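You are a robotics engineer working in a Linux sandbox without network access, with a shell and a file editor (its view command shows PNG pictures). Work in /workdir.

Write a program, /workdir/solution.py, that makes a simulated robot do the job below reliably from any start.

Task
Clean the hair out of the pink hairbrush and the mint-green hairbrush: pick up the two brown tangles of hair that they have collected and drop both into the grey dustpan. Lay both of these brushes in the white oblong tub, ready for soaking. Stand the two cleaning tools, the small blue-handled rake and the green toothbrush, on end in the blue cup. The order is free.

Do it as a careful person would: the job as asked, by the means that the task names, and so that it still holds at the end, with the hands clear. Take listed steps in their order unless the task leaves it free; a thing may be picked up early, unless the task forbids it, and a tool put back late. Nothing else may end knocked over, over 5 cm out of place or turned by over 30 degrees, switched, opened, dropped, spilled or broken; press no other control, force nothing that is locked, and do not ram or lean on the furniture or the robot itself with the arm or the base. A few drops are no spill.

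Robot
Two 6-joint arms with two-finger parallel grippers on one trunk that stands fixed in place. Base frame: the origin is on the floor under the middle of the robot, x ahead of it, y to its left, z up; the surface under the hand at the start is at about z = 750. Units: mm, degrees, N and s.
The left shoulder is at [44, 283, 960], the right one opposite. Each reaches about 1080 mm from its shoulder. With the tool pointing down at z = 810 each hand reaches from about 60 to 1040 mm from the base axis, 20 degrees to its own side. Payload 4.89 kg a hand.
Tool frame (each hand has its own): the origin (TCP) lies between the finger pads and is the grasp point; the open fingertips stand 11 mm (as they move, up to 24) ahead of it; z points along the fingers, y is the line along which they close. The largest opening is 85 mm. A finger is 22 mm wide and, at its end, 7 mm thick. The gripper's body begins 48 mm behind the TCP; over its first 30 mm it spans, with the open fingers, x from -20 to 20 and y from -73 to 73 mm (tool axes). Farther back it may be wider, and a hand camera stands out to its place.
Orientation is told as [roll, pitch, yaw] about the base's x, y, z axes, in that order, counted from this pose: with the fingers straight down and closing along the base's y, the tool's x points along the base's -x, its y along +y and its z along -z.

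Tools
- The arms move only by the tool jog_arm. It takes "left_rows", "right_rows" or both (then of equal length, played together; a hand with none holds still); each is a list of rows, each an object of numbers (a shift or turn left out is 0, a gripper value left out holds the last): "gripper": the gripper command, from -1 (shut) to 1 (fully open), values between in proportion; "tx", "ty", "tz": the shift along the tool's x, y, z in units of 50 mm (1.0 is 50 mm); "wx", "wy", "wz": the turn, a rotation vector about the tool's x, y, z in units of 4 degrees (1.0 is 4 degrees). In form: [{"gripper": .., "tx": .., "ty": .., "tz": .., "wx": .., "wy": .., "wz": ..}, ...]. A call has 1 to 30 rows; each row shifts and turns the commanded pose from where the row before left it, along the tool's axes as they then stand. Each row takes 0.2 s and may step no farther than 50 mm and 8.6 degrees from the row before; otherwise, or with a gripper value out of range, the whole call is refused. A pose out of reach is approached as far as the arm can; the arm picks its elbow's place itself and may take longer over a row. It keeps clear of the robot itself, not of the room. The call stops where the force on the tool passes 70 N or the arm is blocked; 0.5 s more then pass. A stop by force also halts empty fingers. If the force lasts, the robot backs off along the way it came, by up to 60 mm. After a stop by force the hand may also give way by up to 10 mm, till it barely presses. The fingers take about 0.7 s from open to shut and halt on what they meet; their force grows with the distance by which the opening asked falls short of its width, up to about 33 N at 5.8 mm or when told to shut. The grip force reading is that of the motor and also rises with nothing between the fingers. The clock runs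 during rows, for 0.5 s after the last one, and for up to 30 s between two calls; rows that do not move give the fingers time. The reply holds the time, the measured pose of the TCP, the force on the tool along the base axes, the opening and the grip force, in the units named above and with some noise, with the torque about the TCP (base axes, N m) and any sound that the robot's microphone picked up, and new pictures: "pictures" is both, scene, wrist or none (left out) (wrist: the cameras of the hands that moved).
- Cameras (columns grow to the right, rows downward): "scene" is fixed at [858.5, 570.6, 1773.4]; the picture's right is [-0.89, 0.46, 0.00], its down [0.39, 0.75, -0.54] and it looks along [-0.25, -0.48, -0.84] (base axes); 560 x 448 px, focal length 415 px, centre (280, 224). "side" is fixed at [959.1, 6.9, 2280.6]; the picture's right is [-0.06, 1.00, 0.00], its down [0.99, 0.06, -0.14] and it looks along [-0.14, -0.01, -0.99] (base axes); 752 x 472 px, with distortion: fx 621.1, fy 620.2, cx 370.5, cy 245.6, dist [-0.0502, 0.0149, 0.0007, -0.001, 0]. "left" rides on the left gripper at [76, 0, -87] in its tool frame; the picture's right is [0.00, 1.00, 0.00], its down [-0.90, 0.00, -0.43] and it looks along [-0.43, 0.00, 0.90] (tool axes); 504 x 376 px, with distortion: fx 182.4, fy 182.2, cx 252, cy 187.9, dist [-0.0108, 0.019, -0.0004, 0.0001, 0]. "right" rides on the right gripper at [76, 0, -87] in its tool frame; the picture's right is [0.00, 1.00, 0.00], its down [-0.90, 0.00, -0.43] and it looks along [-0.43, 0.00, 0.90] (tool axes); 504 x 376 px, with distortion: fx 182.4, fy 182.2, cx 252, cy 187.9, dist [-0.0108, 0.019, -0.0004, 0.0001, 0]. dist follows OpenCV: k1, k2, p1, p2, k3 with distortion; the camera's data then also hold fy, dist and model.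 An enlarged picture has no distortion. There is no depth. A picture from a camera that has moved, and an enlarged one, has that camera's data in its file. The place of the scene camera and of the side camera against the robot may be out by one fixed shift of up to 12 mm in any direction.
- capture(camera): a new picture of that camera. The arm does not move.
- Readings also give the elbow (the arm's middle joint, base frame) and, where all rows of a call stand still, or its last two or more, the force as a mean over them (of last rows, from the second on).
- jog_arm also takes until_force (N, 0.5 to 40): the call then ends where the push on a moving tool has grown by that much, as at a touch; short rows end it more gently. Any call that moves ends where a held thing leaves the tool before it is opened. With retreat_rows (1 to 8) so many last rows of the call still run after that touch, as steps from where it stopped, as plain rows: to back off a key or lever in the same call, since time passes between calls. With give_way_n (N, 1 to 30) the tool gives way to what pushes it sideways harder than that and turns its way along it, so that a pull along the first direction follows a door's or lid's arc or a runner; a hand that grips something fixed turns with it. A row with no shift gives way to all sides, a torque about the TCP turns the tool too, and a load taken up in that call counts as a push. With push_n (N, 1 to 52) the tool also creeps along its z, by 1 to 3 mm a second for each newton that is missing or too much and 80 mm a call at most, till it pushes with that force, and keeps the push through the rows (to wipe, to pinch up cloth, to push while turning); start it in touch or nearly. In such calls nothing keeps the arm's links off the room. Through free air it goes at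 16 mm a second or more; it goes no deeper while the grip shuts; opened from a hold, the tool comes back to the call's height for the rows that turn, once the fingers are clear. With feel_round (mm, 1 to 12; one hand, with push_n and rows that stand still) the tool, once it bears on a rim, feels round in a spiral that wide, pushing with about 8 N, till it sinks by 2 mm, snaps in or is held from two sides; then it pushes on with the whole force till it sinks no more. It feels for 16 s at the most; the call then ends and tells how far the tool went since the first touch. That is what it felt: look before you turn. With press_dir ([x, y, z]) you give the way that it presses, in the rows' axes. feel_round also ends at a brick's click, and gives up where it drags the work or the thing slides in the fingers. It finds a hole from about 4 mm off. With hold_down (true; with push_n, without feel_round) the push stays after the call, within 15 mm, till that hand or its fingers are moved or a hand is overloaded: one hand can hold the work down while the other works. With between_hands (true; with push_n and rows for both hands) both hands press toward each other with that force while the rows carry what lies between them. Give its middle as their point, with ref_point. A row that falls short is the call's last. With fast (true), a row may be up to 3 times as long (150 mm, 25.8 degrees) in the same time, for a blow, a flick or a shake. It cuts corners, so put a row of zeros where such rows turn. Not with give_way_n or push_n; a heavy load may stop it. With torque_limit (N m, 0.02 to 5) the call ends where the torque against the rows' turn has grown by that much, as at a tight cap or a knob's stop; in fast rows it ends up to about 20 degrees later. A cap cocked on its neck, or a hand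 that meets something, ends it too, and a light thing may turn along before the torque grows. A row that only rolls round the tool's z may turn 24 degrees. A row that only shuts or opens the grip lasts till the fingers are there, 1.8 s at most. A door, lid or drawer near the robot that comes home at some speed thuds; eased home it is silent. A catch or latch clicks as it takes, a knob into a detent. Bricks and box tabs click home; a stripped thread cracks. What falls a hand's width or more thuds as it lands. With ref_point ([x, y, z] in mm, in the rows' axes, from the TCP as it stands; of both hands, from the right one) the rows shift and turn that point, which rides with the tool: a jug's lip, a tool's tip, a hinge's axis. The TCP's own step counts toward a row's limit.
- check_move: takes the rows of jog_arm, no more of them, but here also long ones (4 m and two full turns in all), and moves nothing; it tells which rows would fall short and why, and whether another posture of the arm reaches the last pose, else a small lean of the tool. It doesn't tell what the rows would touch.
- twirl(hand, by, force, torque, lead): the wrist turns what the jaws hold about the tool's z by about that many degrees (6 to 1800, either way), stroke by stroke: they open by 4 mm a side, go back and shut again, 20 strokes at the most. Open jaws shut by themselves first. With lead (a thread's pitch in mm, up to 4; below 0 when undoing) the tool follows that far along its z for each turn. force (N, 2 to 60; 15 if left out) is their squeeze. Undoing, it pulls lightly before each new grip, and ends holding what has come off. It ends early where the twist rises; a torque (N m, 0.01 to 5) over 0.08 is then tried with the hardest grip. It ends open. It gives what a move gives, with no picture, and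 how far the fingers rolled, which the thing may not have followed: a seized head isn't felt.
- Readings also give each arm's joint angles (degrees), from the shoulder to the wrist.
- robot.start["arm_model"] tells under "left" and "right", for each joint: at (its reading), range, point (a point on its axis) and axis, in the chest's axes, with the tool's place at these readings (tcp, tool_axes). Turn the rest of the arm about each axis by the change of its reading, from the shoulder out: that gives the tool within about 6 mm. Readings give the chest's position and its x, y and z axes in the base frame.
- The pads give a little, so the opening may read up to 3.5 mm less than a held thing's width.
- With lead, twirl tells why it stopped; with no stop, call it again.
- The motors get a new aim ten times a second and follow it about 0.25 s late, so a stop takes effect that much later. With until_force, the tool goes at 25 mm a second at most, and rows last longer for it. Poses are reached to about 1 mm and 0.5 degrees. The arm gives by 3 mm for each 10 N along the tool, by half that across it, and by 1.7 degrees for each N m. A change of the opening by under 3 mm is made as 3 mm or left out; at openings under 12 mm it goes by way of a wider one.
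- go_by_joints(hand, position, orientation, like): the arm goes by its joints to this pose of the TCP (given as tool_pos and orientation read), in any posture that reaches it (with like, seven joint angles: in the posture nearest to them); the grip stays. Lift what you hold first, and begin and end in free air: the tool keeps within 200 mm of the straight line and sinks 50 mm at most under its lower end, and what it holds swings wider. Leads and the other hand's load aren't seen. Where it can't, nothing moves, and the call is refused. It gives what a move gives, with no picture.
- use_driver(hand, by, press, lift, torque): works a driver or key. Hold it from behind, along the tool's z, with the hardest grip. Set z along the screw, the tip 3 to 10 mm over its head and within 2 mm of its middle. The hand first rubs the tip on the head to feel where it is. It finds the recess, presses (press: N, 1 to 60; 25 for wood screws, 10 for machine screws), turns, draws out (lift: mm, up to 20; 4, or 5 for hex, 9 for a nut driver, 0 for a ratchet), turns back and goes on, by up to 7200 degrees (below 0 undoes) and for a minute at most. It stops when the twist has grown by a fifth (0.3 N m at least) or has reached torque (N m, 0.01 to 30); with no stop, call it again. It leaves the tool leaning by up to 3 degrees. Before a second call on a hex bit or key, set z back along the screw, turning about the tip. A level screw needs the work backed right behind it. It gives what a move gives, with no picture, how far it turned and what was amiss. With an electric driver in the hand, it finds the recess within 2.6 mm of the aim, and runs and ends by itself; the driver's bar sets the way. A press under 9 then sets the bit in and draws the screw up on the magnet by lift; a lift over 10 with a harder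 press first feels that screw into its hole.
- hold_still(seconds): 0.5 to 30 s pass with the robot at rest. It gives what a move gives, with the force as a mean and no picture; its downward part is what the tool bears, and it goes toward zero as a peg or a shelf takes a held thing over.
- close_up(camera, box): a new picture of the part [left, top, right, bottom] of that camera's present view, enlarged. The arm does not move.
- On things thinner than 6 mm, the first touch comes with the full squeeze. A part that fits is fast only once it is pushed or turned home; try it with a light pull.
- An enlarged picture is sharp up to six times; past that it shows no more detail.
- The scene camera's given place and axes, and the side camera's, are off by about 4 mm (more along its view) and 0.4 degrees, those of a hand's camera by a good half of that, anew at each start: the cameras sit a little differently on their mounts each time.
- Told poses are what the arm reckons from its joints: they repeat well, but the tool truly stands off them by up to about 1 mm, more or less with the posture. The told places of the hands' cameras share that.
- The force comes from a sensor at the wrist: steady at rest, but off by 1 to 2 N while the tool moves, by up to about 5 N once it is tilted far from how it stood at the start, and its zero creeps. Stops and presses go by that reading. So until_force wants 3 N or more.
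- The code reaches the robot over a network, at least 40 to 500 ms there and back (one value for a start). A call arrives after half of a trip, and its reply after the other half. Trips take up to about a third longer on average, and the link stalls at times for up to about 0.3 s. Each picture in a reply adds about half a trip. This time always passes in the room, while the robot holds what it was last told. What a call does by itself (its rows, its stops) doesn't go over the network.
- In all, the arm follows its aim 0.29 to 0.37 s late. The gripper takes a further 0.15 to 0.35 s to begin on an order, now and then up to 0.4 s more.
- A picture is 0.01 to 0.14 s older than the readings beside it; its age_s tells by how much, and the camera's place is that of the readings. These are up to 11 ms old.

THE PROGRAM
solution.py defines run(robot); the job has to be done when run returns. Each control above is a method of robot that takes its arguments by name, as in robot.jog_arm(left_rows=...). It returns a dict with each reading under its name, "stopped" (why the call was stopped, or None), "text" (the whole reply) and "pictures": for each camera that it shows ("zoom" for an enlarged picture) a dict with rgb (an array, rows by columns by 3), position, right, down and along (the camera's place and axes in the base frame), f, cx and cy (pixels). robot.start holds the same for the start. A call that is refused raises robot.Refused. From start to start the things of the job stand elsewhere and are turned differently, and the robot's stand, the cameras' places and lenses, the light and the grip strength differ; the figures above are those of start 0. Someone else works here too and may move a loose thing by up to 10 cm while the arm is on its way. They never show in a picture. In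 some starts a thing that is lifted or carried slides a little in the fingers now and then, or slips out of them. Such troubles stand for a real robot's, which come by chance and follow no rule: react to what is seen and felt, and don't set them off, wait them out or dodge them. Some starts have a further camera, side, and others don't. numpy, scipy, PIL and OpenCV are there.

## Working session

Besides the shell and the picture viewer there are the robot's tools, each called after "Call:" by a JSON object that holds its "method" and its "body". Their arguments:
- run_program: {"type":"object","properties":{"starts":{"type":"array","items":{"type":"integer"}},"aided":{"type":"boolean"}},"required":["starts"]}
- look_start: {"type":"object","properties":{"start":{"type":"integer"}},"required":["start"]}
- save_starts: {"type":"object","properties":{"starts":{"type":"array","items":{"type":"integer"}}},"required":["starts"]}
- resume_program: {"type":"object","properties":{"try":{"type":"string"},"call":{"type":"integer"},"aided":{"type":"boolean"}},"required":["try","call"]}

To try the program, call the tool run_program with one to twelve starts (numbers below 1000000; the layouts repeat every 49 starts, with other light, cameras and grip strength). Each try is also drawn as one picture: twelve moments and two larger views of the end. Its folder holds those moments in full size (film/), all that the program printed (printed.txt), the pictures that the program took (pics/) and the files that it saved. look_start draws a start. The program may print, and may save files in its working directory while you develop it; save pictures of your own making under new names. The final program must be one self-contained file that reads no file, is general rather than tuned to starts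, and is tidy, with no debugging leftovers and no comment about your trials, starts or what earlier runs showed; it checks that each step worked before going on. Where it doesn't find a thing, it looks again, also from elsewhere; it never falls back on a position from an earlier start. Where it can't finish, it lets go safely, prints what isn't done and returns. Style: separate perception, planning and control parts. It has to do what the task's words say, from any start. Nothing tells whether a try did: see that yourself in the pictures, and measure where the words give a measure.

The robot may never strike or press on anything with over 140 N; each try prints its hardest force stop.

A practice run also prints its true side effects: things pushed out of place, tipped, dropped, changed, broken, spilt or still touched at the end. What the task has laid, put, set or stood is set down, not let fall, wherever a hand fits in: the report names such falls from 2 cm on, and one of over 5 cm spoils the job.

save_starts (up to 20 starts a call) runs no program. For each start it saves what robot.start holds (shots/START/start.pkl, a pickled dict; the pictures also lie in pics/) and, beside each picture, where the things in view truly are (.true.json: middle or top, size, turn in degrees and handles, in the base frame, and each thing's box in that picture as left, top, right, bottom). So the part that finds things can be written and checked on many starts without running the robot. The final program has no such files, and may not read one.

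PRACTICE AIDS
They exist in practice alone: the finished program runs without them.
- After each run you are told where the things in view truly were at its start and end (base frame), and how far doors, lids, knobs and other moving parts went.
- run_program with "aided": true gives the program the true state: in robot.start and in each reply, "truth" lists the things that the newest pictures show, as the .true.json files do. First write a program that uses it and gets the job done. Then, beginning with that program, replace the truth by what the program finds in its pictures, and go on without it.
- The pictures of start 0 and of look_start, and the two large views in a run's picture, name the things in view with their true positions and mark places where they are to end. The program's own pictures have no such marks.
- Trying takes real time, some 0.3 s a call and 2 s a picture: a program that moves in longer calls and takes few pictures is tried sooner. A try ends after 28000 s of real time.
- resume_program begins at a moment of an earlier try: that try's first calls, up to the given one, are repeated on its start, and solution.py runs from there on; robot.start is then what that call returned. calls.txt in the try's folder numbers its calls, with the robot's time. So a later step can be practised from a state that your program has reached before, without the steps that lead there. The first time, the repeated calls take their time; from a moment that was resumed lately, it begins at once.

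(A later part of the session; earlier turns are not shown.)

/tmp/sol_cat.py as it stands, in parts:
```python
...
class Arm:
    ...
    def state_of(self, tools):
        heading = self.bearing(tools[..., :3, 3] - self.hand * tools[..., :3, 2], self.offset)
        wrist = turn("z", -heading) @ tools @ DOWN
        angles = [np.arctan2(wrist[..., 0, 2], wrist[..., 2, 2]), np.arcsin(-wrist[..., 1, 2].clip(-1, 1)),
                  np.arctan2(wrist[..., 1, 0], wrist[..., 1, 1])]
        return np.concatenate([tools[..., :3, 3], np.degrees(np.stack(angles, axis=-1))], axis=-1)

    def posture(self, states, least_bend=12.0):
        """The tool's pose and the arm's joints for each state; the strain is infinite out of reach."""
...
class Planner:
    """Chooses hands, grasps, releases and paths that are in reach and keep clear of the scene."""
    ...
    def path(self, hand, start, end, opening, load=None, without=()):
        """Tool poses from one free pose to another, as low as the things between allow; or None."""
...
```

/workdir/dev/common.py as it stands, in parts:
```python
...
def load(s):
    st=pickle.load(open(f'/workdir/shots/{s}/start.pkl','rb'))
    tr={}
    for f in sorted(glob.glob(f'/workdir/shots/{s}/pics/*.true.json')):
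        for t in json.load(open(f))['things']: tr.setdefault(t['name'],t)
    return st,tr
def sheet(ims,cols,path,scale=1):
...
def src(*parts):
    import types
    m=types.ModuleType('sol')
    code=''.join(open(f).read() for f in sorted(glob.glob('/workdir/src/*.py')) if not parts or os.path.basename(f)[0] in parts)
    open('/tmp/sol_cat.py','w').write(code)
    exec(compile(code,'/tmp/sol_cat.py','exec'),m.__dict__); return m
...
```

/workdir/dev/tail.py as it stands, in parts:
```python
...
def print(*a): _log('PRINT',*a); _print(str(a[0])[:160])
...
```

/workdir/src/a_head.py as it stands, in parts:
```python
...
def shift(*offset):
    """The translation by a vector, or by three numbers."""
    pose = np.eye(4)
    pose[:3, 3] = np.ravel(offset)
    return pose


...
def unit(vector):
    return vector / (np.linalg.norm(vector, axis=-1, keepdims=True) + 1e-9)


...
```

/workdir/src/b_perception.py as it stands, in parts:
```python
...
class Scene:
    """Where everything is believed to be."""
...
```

```bash
cd /workdir; cut -c1-210 runs/006_start0/log.txt | head -150
```

```text
   0.0    2 #1 jog r 4 survey [470.3, -230.2, 1222.8] [0, 1, 0] w 85.2 F [-0.7, -0.2, -0.1] 
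   1.5    4 #2 close_up right survey shot 0
   1.5    7 #3 jog r 7 survey [760.1, -229.4, 1221.5] [0, -14, 0] w 85.2 F [-0.3, 0.4, -0.2] 
   3.7    8 #4 close_up right survey shot 1
   3.7   10 #5 jog l 3 survey [470.8, 300.2, 1223.0] [0, 1, 0] w 85.2 F [-0.1, 0.6, -0.5] 
   5.2   12 #6 close_up left survey shot 2
   5.2   15 #7 jog l 7 survey [759.2, 300.1, 1221.8] [0, -14, 0] w 85.2 F [0.4, -0.2, 0.0] 
   7.4   16 #8 close_up left survey shot 3
   7.4   17       locate tub [833. 280. 750.] 135 score 1.12 err -0.1 1.6 0.5
   7.4   19       locate dustpan [546. -13. 750.] -3 score 0.83 err -0.8 2.0 0.3
   7.4   20       locate cup [1046. -300.  750.] 0 score 0.90 err -0.7 5.1 0.0
   7.4   21       locate mint hairbrush [851. -13. 750.] -33 score 0.74 err -2.7 1.9 0.1
   7.4   21       locate pink hairbrush [ 822. -343.  750.] -19 score 0.84 err 0.7 5.1 0.4
   7.4   22       locate rake [484. 386. 750.] 32 score 0.86 err 0.0 1.5 -0.2
   7.4   24       locate toothbrush [514. 305. 750.] 8 score 0.88 err -1.4 1.5 -0.6
   7.4   24       tangles [([907.0, -369.0, 782.0], 'pink hairbrush'), ([872.0, -34.0, 794.0], 'mint hairbrush')] true [[908.0, -377.0, 781.0], [874.0, -37.0, 794.0]]
   7.4   36 #9 jog l 11 pinch/home_in/park [398.7, 638.6, 1169.9] [0, 0, 0] w 85.2 F [0.2, 0.0, 0.4] 
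  18.0   41 #10 jog r 9 pinch/home_in [905.5, -369.2, 899.3] [0, 0, -15] w 85.2 F [-0.5, 0.1, 0.5] 
  20.4   42 #11 capture right pinch/home_in shot 4
  20.4   42       locate pink hairbrush [ 822. -348.  750.] -20 score 0.93 err 1.9 0.8 -0.5
  20.4   42       tangles [([907.0, -373.0, 782.0], 'pink hairbrush')] true [[908.0, -377.0, 781.0], [874.0, -37.0, 794.0]]
  20.4   45 #12 jog r 1 pinch/descend [905.9, -369.8, 898.5] [0, 0, -15] w 54.4 F [-0.3, 0.4, -0.1] 
  22.3   46 #13 jog r 3 pinch/descend [907.0, -372.6, 842.5] [0, 0, -15] w 54.4 F [-0.1, 0.1, 0.5] 
  23.6   52 #14 jog r 14 pinch/descend/feel [907.1, -372.5, 803.7] [0, 0, -15] w 54.0 F [-0.6, 0.2, 0.2] 
  27.0   59 #15 jog r 1 pinch [907.1, -372.5, 803.7] [0, 0, -15] w 0.8 F [-0.4, 0.1, 0.1] 
  28.7   69 #16 jog r 5 pinch/withdraw [907.1, -372.4, 897.9] [0, 0, -15] w 0.8 F [0.2, 0.2, -0.3] 
  30.3   70 #17 capture right pinch shot 5
  30.3   70       TRUTH round hair tangle ([910.0, -373.0, 886.0], None, None)
  30.3   70       tangles [] true [[910.0, -373.0, 886.0], [874.0, -37.0, 794.0]]
  30.3   88 #18 jog r 12 drop_in_dustpan/home_in [592.0, 28.6, 937.1] [0, 0, 30] w 0.8 F [0.0, 0.2, 0.0] 
  33.9   90 #19 capture right drop_in_dustpan/home_in shot 6
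  33.9   90       TRUTH round hair tangle ([595.0, 31.0, 925.0], None, None)
  33.9   91       locate dustpan [544. -11. 750.] -2 score 0.89 err -3.0 3.6 0.8
  33.9  103 #20 jog r 6 drop_in_dustpan [591.4, 32.2, 797.5] [0, 0, 30] w 0.8 F [-0.4, 0.2, 0.5] 
  36.5  109 #21 jog r 1 drop_in_dustpan [591.3, 32.2, 798.0] [0, 0, 30] w 54.4 F [-0.3, 0.1, 0.4] 
  38.5  114 #22 jog r 7 drop_in_dustpan/withdraw [590.7, 31.6, 937.2] [0, 0, 30] w 54.4 F [-0.2, 0.3, -0.4] 
  40.6  116 #23 capture right drop_in_dustpan shot 7
  40.6  116       TRUTH round hair tangle ([601.0, 30.0, 759.0], None, None)
  40.6  116       tangles [([600.0, 32.0, 760.0], 'dustpan')] true [[601.0, 30.0, 759.0], [874.0, -37.0, 794.0]]
  40.6  122 #24 jog r 16 pinch/home_in/park [398.6, -638.9, 1168.7] [0, 0, 0] w 85.2 F [-0.4, 0.7, 0.0] 
  44.7  129 #25 jog l 19 pinch/home_in [856.6, -6.9, 914.9] [0, 0, -16] w 85.2 F [-0.4, -0.1, 0.0] 
  49.4  129 PRINT hair tangle: the arm fell short
  49.4  134 #26 jog l 10 survey [759.1, 298.9, 1222.9] [0, -14, 0] w 85.2 F [0.7, 0.2, -0.4] 
  52.1  135 #27 close_up left survey shot 8
  52.1  139 #28 jog l 7 survey [469.7, 300.2, 1223.5] [0, 1, 0] w 85.2 F [0.4, 0.4, 0.3] 
  54.4  140 #29 close_up left survey shot 9
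  54.4  144 #30 jog r 10 survey [468.4, -229.8, 1222.2] [0, 1, 0] w 85.2 F [-0.2, -0.2, 0.0] 
  57.2  146 #31 close_up right survey shot 10
  57.2  149 #32 jog r 7 survey [761.1, -229.9, 1222.7] [0, -14, 0] w 85.2 F [-0.8, 0.0, -0.6] 
  59.5  150 #33 close_up right survey shot 11
  59.5  152       locate tub [834. 280. 750.] 135 score 1.13 err 0.4 1.8 0.2
  59.5  154       locate dustpan [546. -13. 750.] -3 score 0.84 err -1.5 1.7 0.2
  59.5  155       locate cup [1047. -300.  750.] 2 score 0.91 err -0.3 5.4 -0.0
  59.5  156       locate mint hairbrush [851. -13. 750.] -33 score 0.76 err -2.3 1.9 -0.1
  59.5  157       locate pink hairbrush [ 822. -342.  750.] -18 score 0.82 err 0.7 5.0 0.5
  59.5  157       locate rake [484. 385. 750.] 31 score 0.86 err -0.8 0.9 -0.7
  59.5  158       locate toothbrush [514. 305. 750.] 8 score 0.87 err -1.4 1.2 -0.7
  59.5  158       tangles [([611.0, 27.0, 760.0], 'dustpan'), ([872.0, -36.0, 794.0], 'mint hairbrush')] true [[601.0, 30.0, 759.0], [874.0, -37.0, 794.0]]
  59.5  172 #34 jog r 12 pinch/home_in/park [398.7, -639.4, 1169.3] [0, 0, 0] w 85.2 F [-0.3, 0.2, 0.0] 
  70.6  178 #35 jog l 14 pinch/home_in [851.0, -16.8, 913.8] [0, 0, -15] w 85.2 F [0.1, 0.0, 0.3] 
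  74.2  178 PRINT hair tangle: the arm fell short
  74.2  183 #36 jog l 10 survey [762.2, 301.5, 1222.8] [0, -14, 0] w 85.2 F [0.7, 0.1, -0.1] 
  77.0  184 #37 close_up left survey shot 12
  77.0  188 #38 jog l 7 survey [469.5, 300.5, 1221.8] [0, 0, 0] w 85.2 F [0.5, -0.1, 0.1] 
  79.2  189 #39 close_up left survey shot 13
  79.2  193 #40 jog r 10 survey [469.5, -229.8, 1222.6] [0, 1, 0] w 85.2 F [-0.1, 0.3, -0.4] 
  82.2  194 #41 close_up right survey shot 14
  82.2  199 #42 jog r 7 survey [759.7, -232.3, 1223.9] [0, -14, 0] w 85.2 F [0.2, -0.3, -0.6] 
  85.3  200 #43 close_up right survey shot 15
  85.3  201       locate tub [833. 280. 750.] 135 score 1.14 err 0.6 1.3 0.2
  85.3  203       locate dustpan [546. -13. 750.] -3 score 0.83 err -0.7 1.6 0.4
  85.3  204       locate cup [1047. -300.  750.] 0 score 0.92 err 0.4 5.4 -0.0
  85.3  205       locate mint hairbrush [850. -13. 750.] -33 score 0.76 err -2.9 1.6 0.1
  85.3  206       locate pink hairbrush [ 823. -342.  750.] -17 score 0.82 err 1.3 5.2 0.6
  85.3  207       locate rake [484. 386. 750.] 31 score 0.86 err -0.0 0.9 -0.9
  85.3  207       locate toothbrush [514. 305. 750.] 9 score 0.88 err -1.4 1.0 -0.4
  85.3  207       tangles [([614.0, 31.0, 760.0], 'dustpan'), ([873.0, -36.0, 794.0], 'mint hairbrush')] true [[601.0, 30.0, 759.0], [874.0, -37.0, 794.0]]
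  85.3  221 #44 jog r 12 pinch/home_in/park [400.9, -639.4, 1170.1] [0, 0, 0] w 85.2 F [-0.1, 0.4, -0.5] 
  97.0  227 #45 jog l 14 pinch/home_in [849.4, -18.6, 912.2] [0, 0, -15] w 85.2 F [-0.1, -0.1, 0.6] 
 100.6  227 PRINT hair tangle: the arm fell short
 100.6  231 #46 jog l 10 survey [760.7, 300.3, 1222.1] [0, -14, 0] w 85.2 F [0.3, -0.5, -0.6] 
 103.4  232 #47 close_up left survey shot 16
 103.4  235 #48 jog l 7 survey [470.5, 299.5, 1222.5] [0, 0, 0] w 85.2 F [0.1, 0.6, -0.1] 
 105.7  236 #49 close_up left survey shot 17
 105.7  240 #50 jog r 10 survey [470.1, -229.9, 1223.3] [0, 1, 0] w 85.2 F [-0.4, -0.4, -0.1] 
 108.5  241 #51 close_up right survey shot 18
 108.5  245 #52 jog r 7 survey [759.7, -231.7, 1222.7] [0, -14, 0] w 85.2 F [-0.2, 0.1, -0.3] 
 111.6  247 #53 close_up right survey shot 19
 111.6  248       locate tub [833. 280. 750.] 135 score 1.13 err -0.1 1.4 0.2
 111.6  251       locate dustpan [546. -12. 750.] -3 score 0.84 err -1.3 2.5 0.4
 111.6  252       locate cup [1046. -300.  750.] 1 score 0.91 err -0.5 5.0 0.0
 111.6  253       locate mint hairbrush [850. -13. 750.] -33 score 0.76 err -2.9 1.7 0.1
 111.6  253       locate pink hairbrush [ 822. -342.  750.] -18 score 0.83 err 0.8 5.4 0.4
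 111.6  254       locate rake [484. 386. 750.] 32 score 0.88 err -0.1 1.3 -0.3
 111.6  255       locate toothbrush [514. 305. 750.] 8 score 0.88 err -1.4 1.2 -0.6
 111.6  255       tangles [([611.0, 29.0, 760.0], 'dustpan'), ([872.0, -35.0, 794.0], 'mint hairbrush')] true [[601.0, 30.0, 759.0], [874.0, -37.0, 794.0]]
 111.6  268 #54 jog r 12 pinch/home_in/park [401.6, -639.2, 1168.0] [0, 0, 0] w 85.2 F [-0.2, -0.1, -0.1] 
 123.8  274 #55 jog l 14 pinch/home_in [849.3, -20.7, 907.7] [0, 0, -15] w 85.2 F [-0.2, 0.3, 0.1] 
 127.4  274 PRINT hair tangle: the arm fell short
 127.4  278 #56 jog l 10 survey [760.8, 302.1, 1222.5] [0, -14, 0] w 85.2 F [0.6, -0.5, 0.0] 
 130.2  279 #57 close_up left survey shot 20
 130.2  282 #58 jog l 7 survey [470.1, 298.6, 1222.3] [0, 1, 0] w 85.2 F [0.4, 0.5, -0.1] 
 132.4  284 #59 close_up left survey shot 21
 132.4  288 #60 jog r 10 survey [468.0, -229.6, 1223.3] [0, 1, 0] w 85.2 F [-0.4, -0.5, -0.3] 
 135.3  289 #61 close_up right survey shot 22
 135.3  293 #62 jog r 7 survey [758.2, -229.2, 1223.7] [0, -14, 0] w 85.2 F [0.1, -0.4, -0.4] 
 138.4  294 #63 close_up right survey shot 23
 138.4  296       locate tub [834. 280. 750.] 135 score 1.15 err 0.6 1.5 0.4
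 138.4  299       locate dustpan [546. -13. 750.] -3 score 0.84 err -1.1 2.1 0.3
 138.4  300       locate cup [1047. -300.  750.] 3 score 0.92 err -0.2 4.9 -0.0
 138.4  301       locate mint hairbrush [851. -13. 750.] -33 score 0.78 err -2.2 1.9 0.1
 138.4  302       locate pink hairbrush [ 823. -342.  750.] -17 score 0.82 err 1.0 5.3 0.6
 138.4  304       locate rake [484. 386. 750.] 31 score 0.88 err -1.0 1.2 -0.9
 138.4  305       locate toothbrush [514. 305. 750.] 8 score 0.87 err -1.8 1.3 -0.6
 138.4  305       tangles [([611.0, 29.0, 760.0], 'dustpan'), ([873.0, -35.0, 794.0], 'mint hairbrush')] true [[601.0, 30.0, 759.0], [874.0, -37.0, 794.0]]
 138.4  320 #64 jog r 12 pinch/home_in/park [401.8, -642.0, 1168.5] [0, 0, 0] w 85.2 F [-0.1, -0.2, -0.5] 
 152.4  326 #65 jog l 14 pinch/home_in [852.8, -15.2, 912.6] [0, 0, -15] w 85.2 F [0.4, 0.6, 0.4] 
 156.0  326 PRINT hair tangle: the arm fell short
 156.0  330 #66 jog l 10 survey [760.3, 300.8, 1222.7] [0, -14, 0] w 85.2 F [0.9, 0.0, -0.5] 
 158.8  331 #67 close_up left survey shot 24
 158.8  334 #68 jog l 7 survey [469.7, 300.9, 1222.9] [0, 1, 0] w 85.2 F [0.5, 0.0, 0.2] 
 161.0  336 #69 close_up left survey shot 25
 161.0  341 #70 jog r 10 survey [470.7, -230.8, 1222.1] [0, 1, 0] w 85.2 F [0.0, 0.1, -0.7] 
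 164.7  342 #71 close_up right survey shot 26
 164.7  346 #72 jog r 7 survey [759.7, -230.2, 1223.2] [0, -14, 0] w 85.2 F [0.4, -0.6, -0.9] 
 167.8  347 #73 close_up right survey shot 27
 167.8  349       locate tub [833. 280. 750.] 135 score 1.13 err -0.0 1.4 0.4
 167.8  352       locate dustpan [545. -14. 750.] -3 score 0.84 err -1.8 1.4 -0.0
 167.8  353       locate cup [1047. -300.  750.] -2 score 0.90 err 0.0 5.0 0.0
 167.8  354       locate mint hairbrush [851. -12. 750.] -32 score 0.76 err -2.9 2.3 0.5
 167.8  356       locate pink hairbrush [ 822. -343.  750.] -18 score 0.83 err 0.9 4.5 -0.0
 167.8  357       locate rake [484. 385. 750.] 31 score 0.87 err -0.4 0.6 -1.1
 167.8  358       locate toothbrush [515. 305. 750.] 8 score 0.88 err -1.3 1.1 -0.5
 167.8  358       tangles [([615.0, 30.0, 760.0], 'dustpan'), ([872.0, -35.0, 794.0], 'mint hairbrush')] true [[601.0, 30.0, 759.0], [874.0, -37.0, 794.0]]
 167.8  376 #74 jog r 12 pinch/home_in/park [400.2, -640.5, 1170.1] [0, 0, 0] w 85.2 F [0.3, 0.0, -0.7] 
 182.9  382 #75 jog l 14 pinch/home_in [850.8, -18.6, 912.0] [0, 0, -15] w 85.2 F [-0.1, 0.1, 0.2] 
 186.5  382 PRINT hair tangle: the arm fell short
 186.5  386 #76 jog l 10 survey [759.7, 300.2, 1222.6] [0, -14, 0] w 85.2 F [0.7, 0.4, 0.2] 
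 189.3  387 #77 close_up left survey shot 28
 189.3  391 #78 jog l 7 survey [470.1, 298.4, 1224.2] [0, 1, 0] w 85.2 F [0.4, -0.2, 0.8] 
 191.5  392 #79 close_up left survey shot 29
 191.5  396 #80 jog r 10 survey [469.5, -229.8, 1223.7] [0, 1, 0] w 85.2 F [-0.5, -0.5, -0.7] 
 194.4  397 #81 close_up right survey shot 30
 194.4  402 #82 jog r 7 survey [759.4, -229.4, 1222.5] [0, -14, 0] w 85.2 F [0.1, -0.6, -1.2] 
 197.5  403 #83 close_up right survey shot 31
 197.5  404       locate tub [833. 280. 750.] 135 score 1.13 err 0.5 1.5 0.4
 197.5  407       locate dustpan [546. -13. 750.] -3 score 0.83 err -0.9 2.0 0.2
 197.5  408       locate cup [1047. -299.  750.] 6 score 0.91 err 0.3 5.6 -0.0
 197.5  409       locate mint hairbrush [851. -14. 750.] -34 score 0.76 err -2.4 1.3 -0.5
 197.5  411       locate pink hairbrush [ 822. -343.  750.] -18 score 0.83 err 0.7 4.4 -0.3
```

View /workdir/runs/006_start0/film.png

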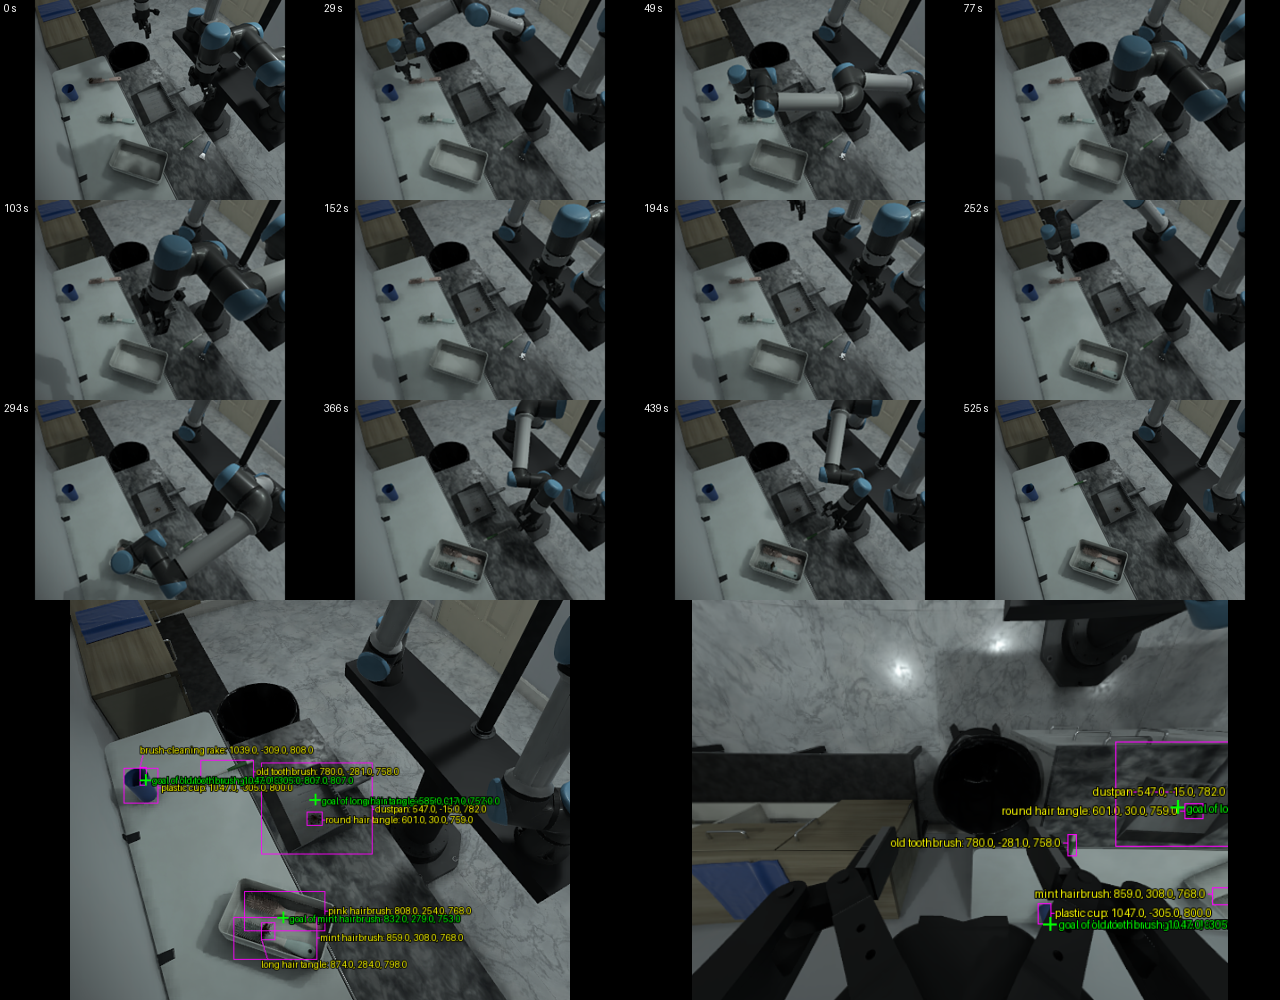

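```bash
cd /workdir && grep -v "survey" runs/006_start0/log.txt | cut -c1-200 | awk '$1>197.6' | grep -v "^ *[0-9.]* *[0-9]* *locate \(tub\|dustpan\)" | head -170; sed -n 24,26p runs/006_start0/calls.txt | cut -c1-600
```

```text
 211.4  438 #85 jog l 13 pick_up/home_in [839.4, -9.7, 880.1] [0, 0, -34] w 85.2 F [-0.4, -0.2, 0.0] 
 214.7  439 #86 capture left pick_up/home_in shot 32
 214.7  439       locate mint hairbrush [854. -14. 750.] -31 score 0.88 err 0.0 2.9 1.6
 214.7  442 #87 jog l 1 pick_up/descend [839.6, -9.5, 879.9] [0, 0, -34] w 41.2 F [0.4, 0.5, 0.8] 
 216.7  445 #88 jog l 4 pick_up/descend [845.3, -8.8, 801.1] [0, 0, -32] w 41.2 F [0.6, -0.2, 0.2] 
 218.2  449 #89 jog l 9 pick_up/descend/feel [845.1, -8.9, 775.1] [0, 0, -32] w 41.2 F [-0.1, 0.4, 0.3] 
 220.6  453 #90 jog l 1 pick_up [845.0, -8.9, 775.3] [0, 0, -32] w 22.0 F [-0.2, 0.3, 0.0] 
 222.1  458 #91 jog l 6 pick_up/withdraw [844.7, -8.2, 880.5] [0, 0, -32] w 22.0 F [-0.1, -0.2, -0.7] 
 223.9  465 #92 jog l 7 put_down/home_in [813.9, 275.4, 925.1] [20, 0, -45] w 22.0 F [0.7, -0.8, -0.2] 
 226.1  467 #93 capture left put_down/home_in shot 33
 226.1  467       TRUTH long hair tangle ([833.0, 238.0, 940.0], None, None)
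 226.1  467       TRUTH mint hairbrush ([823.0, 272.0, 915.0], -47.0, 19)
 226.1  467       inhand mint hairbrush [-4.5  0.  -0.8] pitch 12.6 score 0.46 true mid in assumed frame [-0.9 -0.1 -0. ] in fitted [ 0.2 -0.1  1.2]
 226.1  476 #94 jog l 3 put_down/descend [823.5, 283.7, 877.2] [20, 0, -43] w 22.0 F [0.3, -0.6, 0.1] 
 227.9  502 #95 jog l 30 put_down/descend/feel [845.0, 306.1, 792.1] [20, 0, -43] w 22.0 F [0.0, -0.3, 0.4] 
 234.6  507 #96 jog l 2 put_down/descend/feel [846.8, 307.5, 786.0] [20, 0, -43] w 22.0 F [-0.1, -0.7, 0.4] 
 235.6  512 #97 jog l 1 put_down [846.4, 307.4, 786.7] [20, 0, -43] w 32.4 F [0.3, -0.4, 0.2] 
 236.9  517 #98 jog l 8 put_down/withdraw [815.1, 276.0, 924.8] [20, 0, -43] w 32.4 F [0.1, -0.3, -0.5] 
 239.2  519 #99 jog l 1 put_down [815.0, 275.8, 925.1] [20, 0, -43] w 85.2 F [0.0, 0.1, 0.0] 
 240.8  520 #100 capture left put_down shot 34
 240.8  520       TRUTH long hair tangle ([874.0, 284.0, 798.0], None, None)
 240.8  520       TRUTH mint hairbrush ([859.0, 308.0, 768.0], -46.0, 0)
 240.8  521       locate mint hairbrush [861. 307. 750.] -47 score 0.89 err 2.2 1.3 -1.1
 240.8  526 #101 jog l 14 pick_up/home_in/park [398.4, 638.1, 1169.6] [0, 0, 0] w 85.2 F [0.7, 0.2, 0.1] 
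 245.0  534 #102 jog r 13 pick_up/home_in [813.4, -341.2, 881.3] [0, 0, -18] w 85.2 F [-0.8, -0.1, -0.4] 
 249.1  535 #103 capture right pick_up/home_in shot 35
 249.1  535       locate pink hairbrush [ 822. -344.  750.] -17 score 0.89 err 1.3 3.3 0.8
 249.1  538 #104 jog r 1 pick_up/descend [813.7, -341.6, 880.2] [0, 0, -18] w 41.2 F [-0.4, 0.0, -0.2] 
 251.9  540 #105 jog r 4 pick_up/descend [812.9, -340.9, 801.5] [0, 0, -17] w 41.2 F [-0.3, -0.1, 0.1] 
 253.3  544 #106 jog r 9 pick_up/descend/feel [812.5, -340.8, 775.0] [0, 0, -17] w 41.2 F [-0.7, -0.2, -0.5] 
 255.8  547 #107 jog r 1 pick_up [812.4, -340.8, 775.1] [0, 0, -17] w 22.0 F [0.2, 0.1, -0.4] 
 257.2  551 #108 jog r 6 pick_up/withdraw [812.9, -341.5, 880.1] [0, 0, -17] w 22.0 F [-0.2, 0.1, -1.3] 
 259.1  554 #109 jog r 4 put_down/home_in [649.5, -278.9, 872.0] [0, 0, 0] w 22.0 F [0.3, 0.7, -1.0] 
 260.7  555 #110 capture right put_down/home_in shot 36
 260.7  555       TRUTH pink hairbrush ([659.0, -279.0, 861.0], -3.0, 0)
 260.7  555       inhand pink hairbrush [-0.   0.  -3.4] pitch 0.0 score 0.40 true mid in assumed frame [-0.9  0.3 -0.4] in fitted [-0.9  0.3  3.1]
 260.7  558 #111 jog r 3 put_down/descend [650.3, -279.5, 817.5] [0, -1, 0] w 22.0 F [-0.2, 0.1, -0.5] 
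 262.2  565 #112 jog r 14 put_down/descend/feel [649.7, -279.4, 777.1] [0, -1, 0] w 22.0 F [-0.3, -0.3, -0.5] 
 265.6  568 #113 jog r 1 put_down [649.8, -279.4, 777.1] [0, -1, 0] w 32.4 F [-0.1, -0.2, -0.1] 
 267.1  572 #114 jog r 5 put_down/withdraw [649.2, -279.5, 871.8] [0, 0, 0] w 32.4 F [-0.5, 0.2, -0.4] 
 268.8  574 #115 jog r 1 put_down [649.2, -279.5, 871.7] [0, 0, 0] w 84.8 F [-0.7, 0.2, -0.6] 
 270.4  575 #116 capture right put_down shot 37
 270.4  575       TRUTH pink hairbrush ([659.0, -279.0, 764.0], -2.0, 0)
 270.4  576       locate pink hairbrush [ 661. -277.  750.] -2 score 0.99 err 1.5 2.0 0.3
 270.4  582 #117 jog r 12 pick_up/home_in/park [398.5, -638.5, 1170.4] [0, 0, 0] w 84.8 F [0.3, 0.1, -0.8] 
 274.3  591 #118 jog l 22 pick_up/home_in [649.1, -275.1, 881.3] [0, 0, -2] w 85.2 F [0.3, 0.5, 0.3] 
 279.6  592 #119 capture left pick_up/home_in shot 38
 279.6  593       locate pink hairbrush [ 658. -278.  750.] -2 score 0.98 err -1.4 0.8 0.2
 279.6  596 #120 jog l 1 pick_up/descend [649.4, -274.7, 881.8] [0, 0, -2] w 41.2 F [-0.1, 0.1, 0.1] 
 281.9  598 #121 jog l 4 pick_up/descend [648.8, -280.2, 801.7] [0, 0, -2] w 41.2 F [-0.6, -0.1, 1.4] 
 283.4  602 #122 jog l 9 pick_up/descend/feel [647.9, -277.2, 775.2] [0, 0, -2] w 41.2 F [0.0, 0.2, 0.3] 
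 285.8  604 #123 jog l 1 pick_up [647.9, -277.2, 775.2] [0, 0, -2] w 22.0 F [0.3, 0.1, 1.2] 
 287.1  608 #124 jog l 6 pick_up/withdraw [647.1, -277.5, 880.9] [0, 0, -2] w 22.0 F [-0.4, -0.1, 0.3] 
 289.1  615 #125 jog l 14 put_down/home_in [839.4, 298.3, 927.0] [-20, 0, -43] w 22.0 F [-1.0, 0.4, 0.4] 
 292.7  616 #126 capture left put_down/home_in shot 39
 292.7  616       TRUTH pink hairbrush ([845.0, 289.0, 916.0], -44.0, 21)
 292.7  616       inhand pink hairbrush [ 2.2 -0.  -4.9] pitch 2.3 score 0.63 true mid in assumed frame [ 0.7  1.6 -0.6] in fitted [-2.2  1.6  4.2]
 292.7  619 #127 jog l 3 put_down/descend [829.1, 289.6, 877.1] [-20, 0, -44] w 22.0 F [-0.1, 0.6, -0.2] 
 294.5  631 #128 jog l 30 put_down/descend/feel [807.8, 267.9, 792.1] [-20, 0, -45] w 22.0 F [-0.4, 0.3, 0.0] 
 301.1  633 #129 jog l 2 put_down/descend/feel [805.8, 266.6, 786.6] [-20, 0, -45] w 22.0 F [-0.3, 0.9, 0.3] 
 302.2  635 #130 jog l 1 put_down [805.9, 266.6, 786.6] [-20, 0, -45] w 32.0 F [-0.6, 0.7, 0.4] 
 303.5  637 #131 jog l 8 put_down/withdraw [838.2, 297.3, 924.4] [-20, 0, -45] w 32.0 F [-0.2, -0.1, -0.3] 
 305.7  639 #132 jog l 1 put_down [838.2, 297.3, 924.6] [-20, 0, -45] w 85.2 F [-0.5, 0.3, -0.2] 
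 307.2  640 #133 capture left put_down shot 40
 307.2  640       TRUTH pink hairbrush ([808.0, 254.0, 768.0], -46.0, 0)
 307.2  641       locate pink hairbrush [809. 252. 750.] -46 score 0.86 err 1.6 -0.7 -0.3
 307.2  645 #134 jog l 14 pick_up/home_in/park [398.7, 638.0, 1170.2] [0, 0, 0] w 85.2 F [0.2, 0.0, 0.3] 
 311.1  653 #135 jog r 28 pick_up/home_in [419.0, 335.2, 878.7] [-6, 28, -151] w 84.8 F [-1.3, -0.6, 0.6] 
 318.2  654 #136 capture right pick_up/home_in shot 41
 318.2  654       locate rake [489. 384. 750.] 32 score 0.90 err 3.0 -2.6 -0.1
 318.2  655 #137 close_up right pick_up/home_in shot 42
 318.2  656       locate rake [489. 385. 750.] 32 score 1.13 err 3.4 -2.0 0.1
 318.2  659 #138 jog r 1 pick_up/descend [417.8, 335.6, 878.9] [-6, 28, -151] w 40.4 F [-1.1, -0.4, 0.3] 
 321.8  660 #139 jog r 4 pick_up/descend [445.5, 352.2, 805.2] [-6, 28, -151] w 40.4 F [-0.8, -0.8, 0.7] 
 323.3  663 #140 jog r 9 pick_up/descend/feel [443.9, 353.8, 780.3] [-6, 28, -151] w 40.4 F [-0.7, 0.2, 0.8] 
 325.7  665 #141 jog r 1 pick_up [444.1, 353.8, 780.5] [-6, 28, -151] w 18.4 F [0.0, -0.1, 1.3] 
 327.2  667 #142 jog r 6 pick_up/withdraw [426.0, 335.8, 880.1] [-6, 28, -151] w 18.4 F [-1.0, -0.1, -0.3] 
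 329.1  676 #143 jog r 23 put_down/home_in [986.5, -341.9, 1050.8] [0, -62, 35] w 18.4 F [-1.8, -0.8, 1.5] 
 334.3  677 #144 capture right put_down/home_in shot 43
 334.3  677       TRUTH brush-cleaning rake ([1004.0, -328.0, 997.0], 145.0, 90)
 334.3  677       inhand rake [-1.  -0.8 -6.3] pitch -10.4 score 1.09 true mid in assumed frame [-0.8 -1.9  1.2] in fitted [ 2.9 -1.1  7.3]
 334.3  677       locate cup [1051. -302.  750.] 5 score 0.88 err 4.0 2.8 -0.0
 334.3  680 #145 jog r 4 put_down/descend [1030.6, -315.1, 990.4] [0, -62, 35] w 18.4 F [-1.3, -1.0, 2.0] 
 336.2  690 #146 jog r 30 put_down/descend/feel [1030.2, -315.2, 902.4] [0, -62, 35] w 18.4 F [-1.3, -0.6, 1.9] 
 342.9  695 #147 jog r 9 put_down/descend/feel [1030.5, -315.4, 875.2] [0, -62, 35] w 18.4 F [-1.3, -0.8, 1.6] 
 345.3  697 #148 jog r 1 put_down [1030.5, -315.4, 875.1] [0, -62, 35] w 44.0 F [-1.2, -1.0, 1.8] 
 346.8  700 #149 jog r 8 put_down/leave_cup [950.8, -370.6, 927.8] [0, -62, 35] w 44.0 F [-1.0, -0.6, 1.5] 
 349.0  702 #150 jog r 6 put_down/leave_cup [981.3, -311.4, 1051.4] [0, -30, 7] w 85.2 F [0.0, -0.2, -0.7] 
 350.9  703 #151 capture right put_down/leave_cup shot 44
 350.9  703       TRUTH brush-cleaning rake ([1039.0, -309.0, 808.0], 27.0, 113)
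 350.9  704 #152 close_up right put_down/leave_cup shot 45
 350.9  704       locate cup [1049. -303.  750.] 1 score 0.95 err 1.9 1.6 -0.0
 350.9  710 #153 jog r 23 pick_up/home_in [465.4, 299.5, 878.4] [0, 28, -172] w 85.2 F [0.1, -0.3, -0.5] 
 356.7  711 #154 capture right pick_up/home_in shot 46
 356.7  711       locate toothbrush [519. 302. 750.] 9 score 0.90 err 2.7 -2.0 -0.2
 356.7  713 #155 jog r 1 pick_up/descend [465.3, 299.6, 878.3] [0, 28, -172] w 30.8 F [0.1, -0.1, -0.5] 
 358.8  715 #156 jog r 4 pick_up/descend [494.2, 299.0, 803.5] [0, 28, -171] w 30.8 F [0.1, 0.1, 0.0] 
 360.2  719 #157 jog r 9 pick_up/descend/feel [493.6, 299.0, 777.6] [0, 28, -171] w 30.8 F [-0.3, 0.0, 0.4] 
 362.7  721 #158 jog r 1 pick_up [493.6, 299.0, 777.6] [0, 28, -171] w 0.0 F [-0.4, -0.2, 0.4] 
 364.1  721 PRINT toothbrush: it is not in the fingers
 364.1  724 #159 jog r 6 let_go_safely [477.4, 295.9, 874.8] [0, 28, -171] w 0.0 F [-0.1, -0.1, -0.8] 
 366.0  724 PRINT letting go: it is not in the fingers
 371.4  734       TRUTH old toothbrush ([571.0, 229.0, 758.0], -179.0, 0)
 378.4  753       locate cup [1045. -300.  750.] -8 score 0.88 err -1.8 4.9 0.0
 378.4  755       locate mint hairbrush [860. 309. 750.] -46 score 0.86 err -0.3 1.2 0.4
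 378.4  756       locate pink hairbrush [810. 256. 750.] -45 score 0.79 err -0.2 3.2 1.3
 378.4  757       locate rake [1110. -337.  750.] -48 score 0.44 err 50.8 -57.3 -74.9
 378.4  758       locate toothbrush [570. 230. 750.] 1 score 0.87 err -0.8 1.1 -0.3
 378.4  758       tangles [([873.0, 286.0, 794.0], 'mint hairbrush'), ([613.0, 30.0, 760.0], 'dustpan')] true [[601.0, 30.0, 759.0], [874.0, 284.0, 798.0]]
 378.4  775 #168 jog l 11 pick_up/home_in/park [401.0, 641.4, 1169.2] [0, 0, 0] w 85.2 F [0.3, 0.0, 0.3] 
 391.7  783 #169 jog r 23 pick_up/home_in [520.8, 239.6, 879.5] [6, 28, -177] w 85.2 F [-0.1, -0.2, -0.4] 
 397.0  784 #170 capture right pick_up/home_in shot 51
 397.0  784       locate toothbrush [574. 227. 750.] 1 score 0.95 err 2.9 -1.7 -0.2
 397.0  786 #171 jog r 1 pick_up/descend [520.9, 239.3, 879.8] [6, 28, -177] w 31.2 F [-0.2, -0.3, -0.6] 
 398.9  788 #172 jog r 4 pick_up/descend [548.4, 230.8, 804.5] [6, 28, -176] w 31.2 F [-0.5, -0.2, -1.0] 
 400.4  792 #173 jog r 9 pick_up/descend/feel [547.7, 229.9, 780.3] [6, 28, -176] w 31.2 F [-0.2, 0.1, -0.6] 
 402.8  795 #174 jog r 1 pick_up [547.4, 230.3, 783.5] [6, 28, -176] w 0.0 F [-0.3, -0.3, 0.2] stopped in row 1 (right hand): the held thing left the tool; the commanded pose is now the measured one
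 404.7  795 PRINT toothbrush: it is not in the fingers
 404.7  798 #175 jog r 6 let_go_safely [530.9, 237.7, 880.3] [6, 28, -176] w 0.0 F [-0.2, -0.3, -0.7] 
 406.5  798 PRINT letting go: it is not in the fingers
 418.8  826       locate cup [1046. -301.  750.] 6 score 0.88 err -1.2 3.8 -0.0
 418.8  827       locate mint hairbrush [860. 310. 750.] -46 score 0.86 err -0.7 1.4 0.2
 418.8  829       locate pink hairbrush [810. 257. 750.] -45 score 0.79 err -0.4 3.4 1.3
 418.8  830       locate rake [1107. -334.  750.] -53 score 0.36 err 49.1 -53.7 -80.2
 418.8  831       locate toothbrush [570. 227. 750.] 3 score 0.88 err -0.7 0.4 0.2
 418.8  831       tangles [([874.0, 287.0, 794.0], 'mint hairbrush'), ([610.0, 27.0, 760.0], 'dustpan')] true [[601.0, 30.0, 759.0], [874.0, 284.0, 798.0]]
 418.8  847 #184 jog l 11 pick_up/home_in/park [399.8, 640.6, 1170.3] [0, 0, 0] w 85.2 F [0.4, -0.1, 0.4] 
 432.9  856 #185 jog r 24 pick_up/home_in [521.9, 233.7, 879.3] [6, 28, -174] w 84.8 F [-0.2, -0.1, -0.7] 
 438.6  857 #186 capture right pick_up/home_in shot 56
 438.6  857       locate toothbrush [575. 224. 750.] 3 score 0.93 err 3.4 -3.0 -0.1
 438.6  860 #187 jog r 1 pick_up/descend [521.8, 233.9, 878.7] [6, 28, -174] w 30.8 F [-0.6, 0.1, -0.7] 
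 440.5  862 #188 jog r 4 pick_up/descend [548.7, 227.1, 804.9] [6, 28, -174] w 30.8 F [-1.1, 0.0, -0.4] 
 441.9  866 #189 jog r 9 pick_up/descend/feel [548.8, 224.9, 779.6] [5, 28, -175] w 30.8 F [-0.9, 0.1, -0.2] 
 444.4  869 #190 jog r 1 pick_up [548.9, 224.9, 779.5] [5, 28, -175] w 9.6 F [-1.0, 0.2, -0.5] 
 445.9  872 #191 jog r 6 pick_up/withdraw [523.0, 230.3, 880.2] [6, 28, -174] w 9.6 F [-0.6, 0.0, -1.6] 
 447.7  883 #192 jog r 24 put_down/home_in [975.4, -298.1, 1083.8] [0, -62, 5] w 9.6 F [-0.8, -0.2, 0.4] 
 454.0  884 #193 capture right put_down/home_in shot 57
 454.0  884       TRUTH old toothbrush ([995.0, -296.0, 1060.0], 100.0, 90)
 454.0  884       inhand toothbrush [-0.4 -0.2  4.7] pitch 7.0 score 0.83 true mid in assumed frame [-1.7 -0.1  1.5] in fitted [-1.9  0.1 -3.4]
 454.0  884       locate cup [1166. -303.  750.] -2 score 0.28 err 118.6 2.2 -0.0
 454.0  884 PRINT toothbrush: the cup is no longer where it was
 454.0  891 #194 jog r 12 let_go_safely/put_down/home_in [822.6, -288.6, 874.1] [6, 28, 2] w 9.6 F [-1.7, 0.7, 1.7] 
 458.3  891 #195 capture right let_go_safely/put_down/home_in shot 58
 458.3  891       TRUTH old toothbrush ([799.0, -287.0, 853.0], 0.0, 7)
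 458.3  892       inhand toothbrush [-2.5 -0.1  5.9] pitch 4.5 score 0.85 true mid in assumed frame [-2.   0.6 -0.1] in fitted [ 0.3  0.7 -6. ]
 458.3  894 #196 jog r 3 let_go_safely/put_down/descend [804.9, -284.7, 822.0] [5, 28, 3] w 9.6 F [-1.2, 0.0, 2.0] 
 459.8  900 #197 jog r 14 let_go_safely/put_down/descend/feel [806.5, -281.9, 781.1] [6, 28, 3] w 9.6 F [-1.3, 0.4, 2.0] 
 463.2  902 #198 jog r 1 let_go_safely/put_down [806.5, -281.9, 781.2] [6, 28, 3] w 35.2 F [-1.3, 0.3, 2.0] 
 464.7  904 #199 jog r 5 let_go_safely/put_down/withdraw [822.0, -288.2, 874.0] [5, 28, 2] w 35.2 F [-1.4, 0.2, 1.3] 
 466.4  907 #200 jog r 1 let_go_safely/put_down [821.9, -288.2, 873.9] [5, 28, 2] w 85.2 F [-1.5, 0.1, 1.3] 
 468.0  908 #201 capture right let_go_safely/put_down shot 59
 468.0  908       TRUTH old toothbrush ([783.0, -279.0, 758.0], 1.0, 0)
 468.0  908       locate toothbrush [ 783. -277.  750.] -179 score 0.88 err -0.1 -2.0 -0.1
 478.8  934       locate cup [1046. -300.  750.] 1 score 0.87 err -1.2 5.0 -0.0
 478.8  935       locate mint hairbrush [859. 309. 750.] -46 score 0.85 err -0.8 0.6 -0.3
 478.8  936       locate pink hairbrush [810. 257. 750.] -45 score 0.78 err -0.9 3.6 1.4
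 478.8  937       locate rake [1105. -331.  750.] -51 score 0.37 err 49.2 -49.7 -77.6
 478.8  938       locate toothbrush [ 786. -276.  750.] -179 score 0.79 err -3.4 -3.3 -0.4
 478.8  938       tangles [([874.0, 287.0, 794.0], 'mint hairbrush'), ([612.0, 29.0, 760.0], 'dustpan')] true [[601.0, 30.0, 759.0], [874.0, 284.0, 798.0]]
 478.8  955 #210 jog l 11 pick_up/home_in/park [400.2, 640.7, 1167.8] [0, 0, 0] w 85.2 F [0.3, 0.4, 0.3] 
 491.0  961 #211 jog r 11 pick_up/home_in [830.9, -274.9, 884.1] [0, 27, 1] w 85.2 F [-1.0, -0.1, 1.1] 
 494.1  963 #212 capture right pick_up/home_in shot 64
 494.1  963       locate toothbrush [ 783. -277.  750.] -179 score 0.89 err 0.1 -1.8 -0.3
 494.1  966 #213 jog r 1 pick_up/descend [830.6, -274.6, 884.9] [0, 27, 1] w 31.2 F [-1.5, 0.2, 1.5] 
 496.3  968 #214 jog r 4 pick_up/descend [808.0, -276.3, 802.9] [0, 28, 0] w 31.2 F [-1.6, 0.0, 1.4] 
 497.7  973 #215 jog r 9 pick_up/descend/feel [808.5, -277.9, 778.3] [0, 28, 1] w 31.2 F [-1.6, 0.1, 1.4] 
 501.0  975 #216 jog r 1 pick_up [808.2, -277.8, 778.3] [0, 28, 1] w 9.6 F [-1.5, 0.1, 1.4] 
 502.5  980 #217 jog r 6 pick_up/withdraw [831.7, -276.8, 878.5] [0, 28, 0] w 9.6 F [-2.0, 0.5, 1.2] 
 504.5  988 #218 jog r 12 put_down/home_in [980.3, -291.1, 1082.0] [0, -62, 0] w 9.6 F [-1.1, -0.3, 0.4] 
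 507.5  989 #219 capture right put_down/home_in shot 65
24 44.7 s jog_arm
25 49.4 s jog_arm
26 52.1 s jog_arm
```

```bash
cd /workdir/dev && cat > t3.py <<'E'
from common import *
m=src()
st,tr=load(0)
P=m.Planner(st,m.Scene())
from scipy.spatial.transform import Rotation
def T(p,o):
    t=m.shift(p);t[:3,:3]=Rotation.from_euler('xyz',o,degrees=True).as_matrix();return t@m.DOWN
for h,p,o in [('left',[856.6,-6.9,914.9],[0,0,-16]),('left',[851.0,-16.8,913.8],[0,0,-15]),('left',[872,-34,904],[0,0,-15]),('left',[649.1,-275.1,881.3],[0,0,-2]),('left',[839.4,-9.7,880.1],[0,0,-34]),('right',[1030.6,-315.1,990.4],[0,-62,35]),('right',[981.3, -311.4, 1051.4],[0, -30, 7])]:
    a=P.arms[h];s=a.state_of(T(p,o));q=a.posture(s)
    u=m.unit(q.elbow-a.base);v=m.unit(q.wrist-q.elbow)
    print(h,p,'bend',np.degrees(np.arccos(u@v)).round(1),'wrist dist',np.linalg.norm(q.wrist-a.base).round(1),s[3:].round(),a.upper+a.fore)
print(st['arm_model']['left'])
E
python3 t3.py; cd ..; python3 -c "
import sys;sys.path.insert(0,'dev')
from common import *
sheet([cv2.imread(glob.glob('runs/006_start0/pics/%03d_*.png'%n)[0])[...,::-1] for n in (93,110,144,152,193,195)],3,'viz/a.png')"
```

```text
left [856.6, -6.9, 914.9] bend 43.6 wrist dist 758.5 [-0.  0.  4.] 816.9814245569105
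left [851.0, -16.8, 913.8] bend 43.8 wrist dist 758.2 [-0.  0.  5.] 816.9814245569105
left [872, -34, 904] bend 32.8 wrist dist 783.9 [-0.  0.  6.] 816.9814245569105
left [649.1, -275.1, 881.3] bend 42.1 wrist dist 762.4 [-0.  0. 39.] 816.9814245569105
left [839.4, -9.7, 880.1] bend 49.9 wrist dist 741.0 [ -0.  -0. -14.] 816.9814245569105
right [1030.6, -315.1, 990.4] bend 36.4 wrist dist 776.2 [-55.  36.  23.] 816.9921252877693
right [981.3, -311.4, 1051.4] bend 51.0 wrist dist 737.4 [-30.   5.   8.] 816.9921252877693
{'at': [6.51, -3.31, 0.0, 92.9, 89.68, 89.93, 6.43], 'range': [[-170.0, 170.0], [-95.0, 112.0], [0.0, 0.0], [2.0, 164.0], [-66.0, 273.0], [-170.0, 170.0], [-175.0, 175.0]], 'point': [[60.0, 420.0, 0.0], [44.4, 282.9, 0.0], [44.4, 282.9, 0.0], [34.9, 415.8, 424.3], [424.3, 371.4, 427.1], [409.9, 245.2, 427.1], [509.4, 233.7, 327.3]], 'axis': [[0.0, 0.0, -1.0], [0.1134, 0.9936, 0.0], [0.0, 0.0, 0.0], [0.1134, 0.9936, 0.0], [-0.1134, -0.9936, 0.0], [0.9936, -0.1134, 0.0016], [-0.0014, 0.0014, 1.0]], 'slides': [False, False, False, False, False, False, False], 'tcp': [509.6, 233.5, 185.2], 'tool_axes': [[-1.0, 0.0015, -0.0014], [0.0015, 1.0, -0.0014], [0.0014, -0.0014, -1.0]]}Traceback (most recent call last):
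  File "<string>", line 4, in <module>
    sheet([cv2.imread(glob.glob('runs/006_start0/pics/%03d_*.png'%n)[0])[...,::-1] for n in (93,110,144,152,193,195)],3,'viz/a.png')
                      ~~~~~~~~~~~~~~~~~~~~~~~~~~~~~~~~~~~~~~~~~~~~~~^^^
IndexError: list index out of range
```

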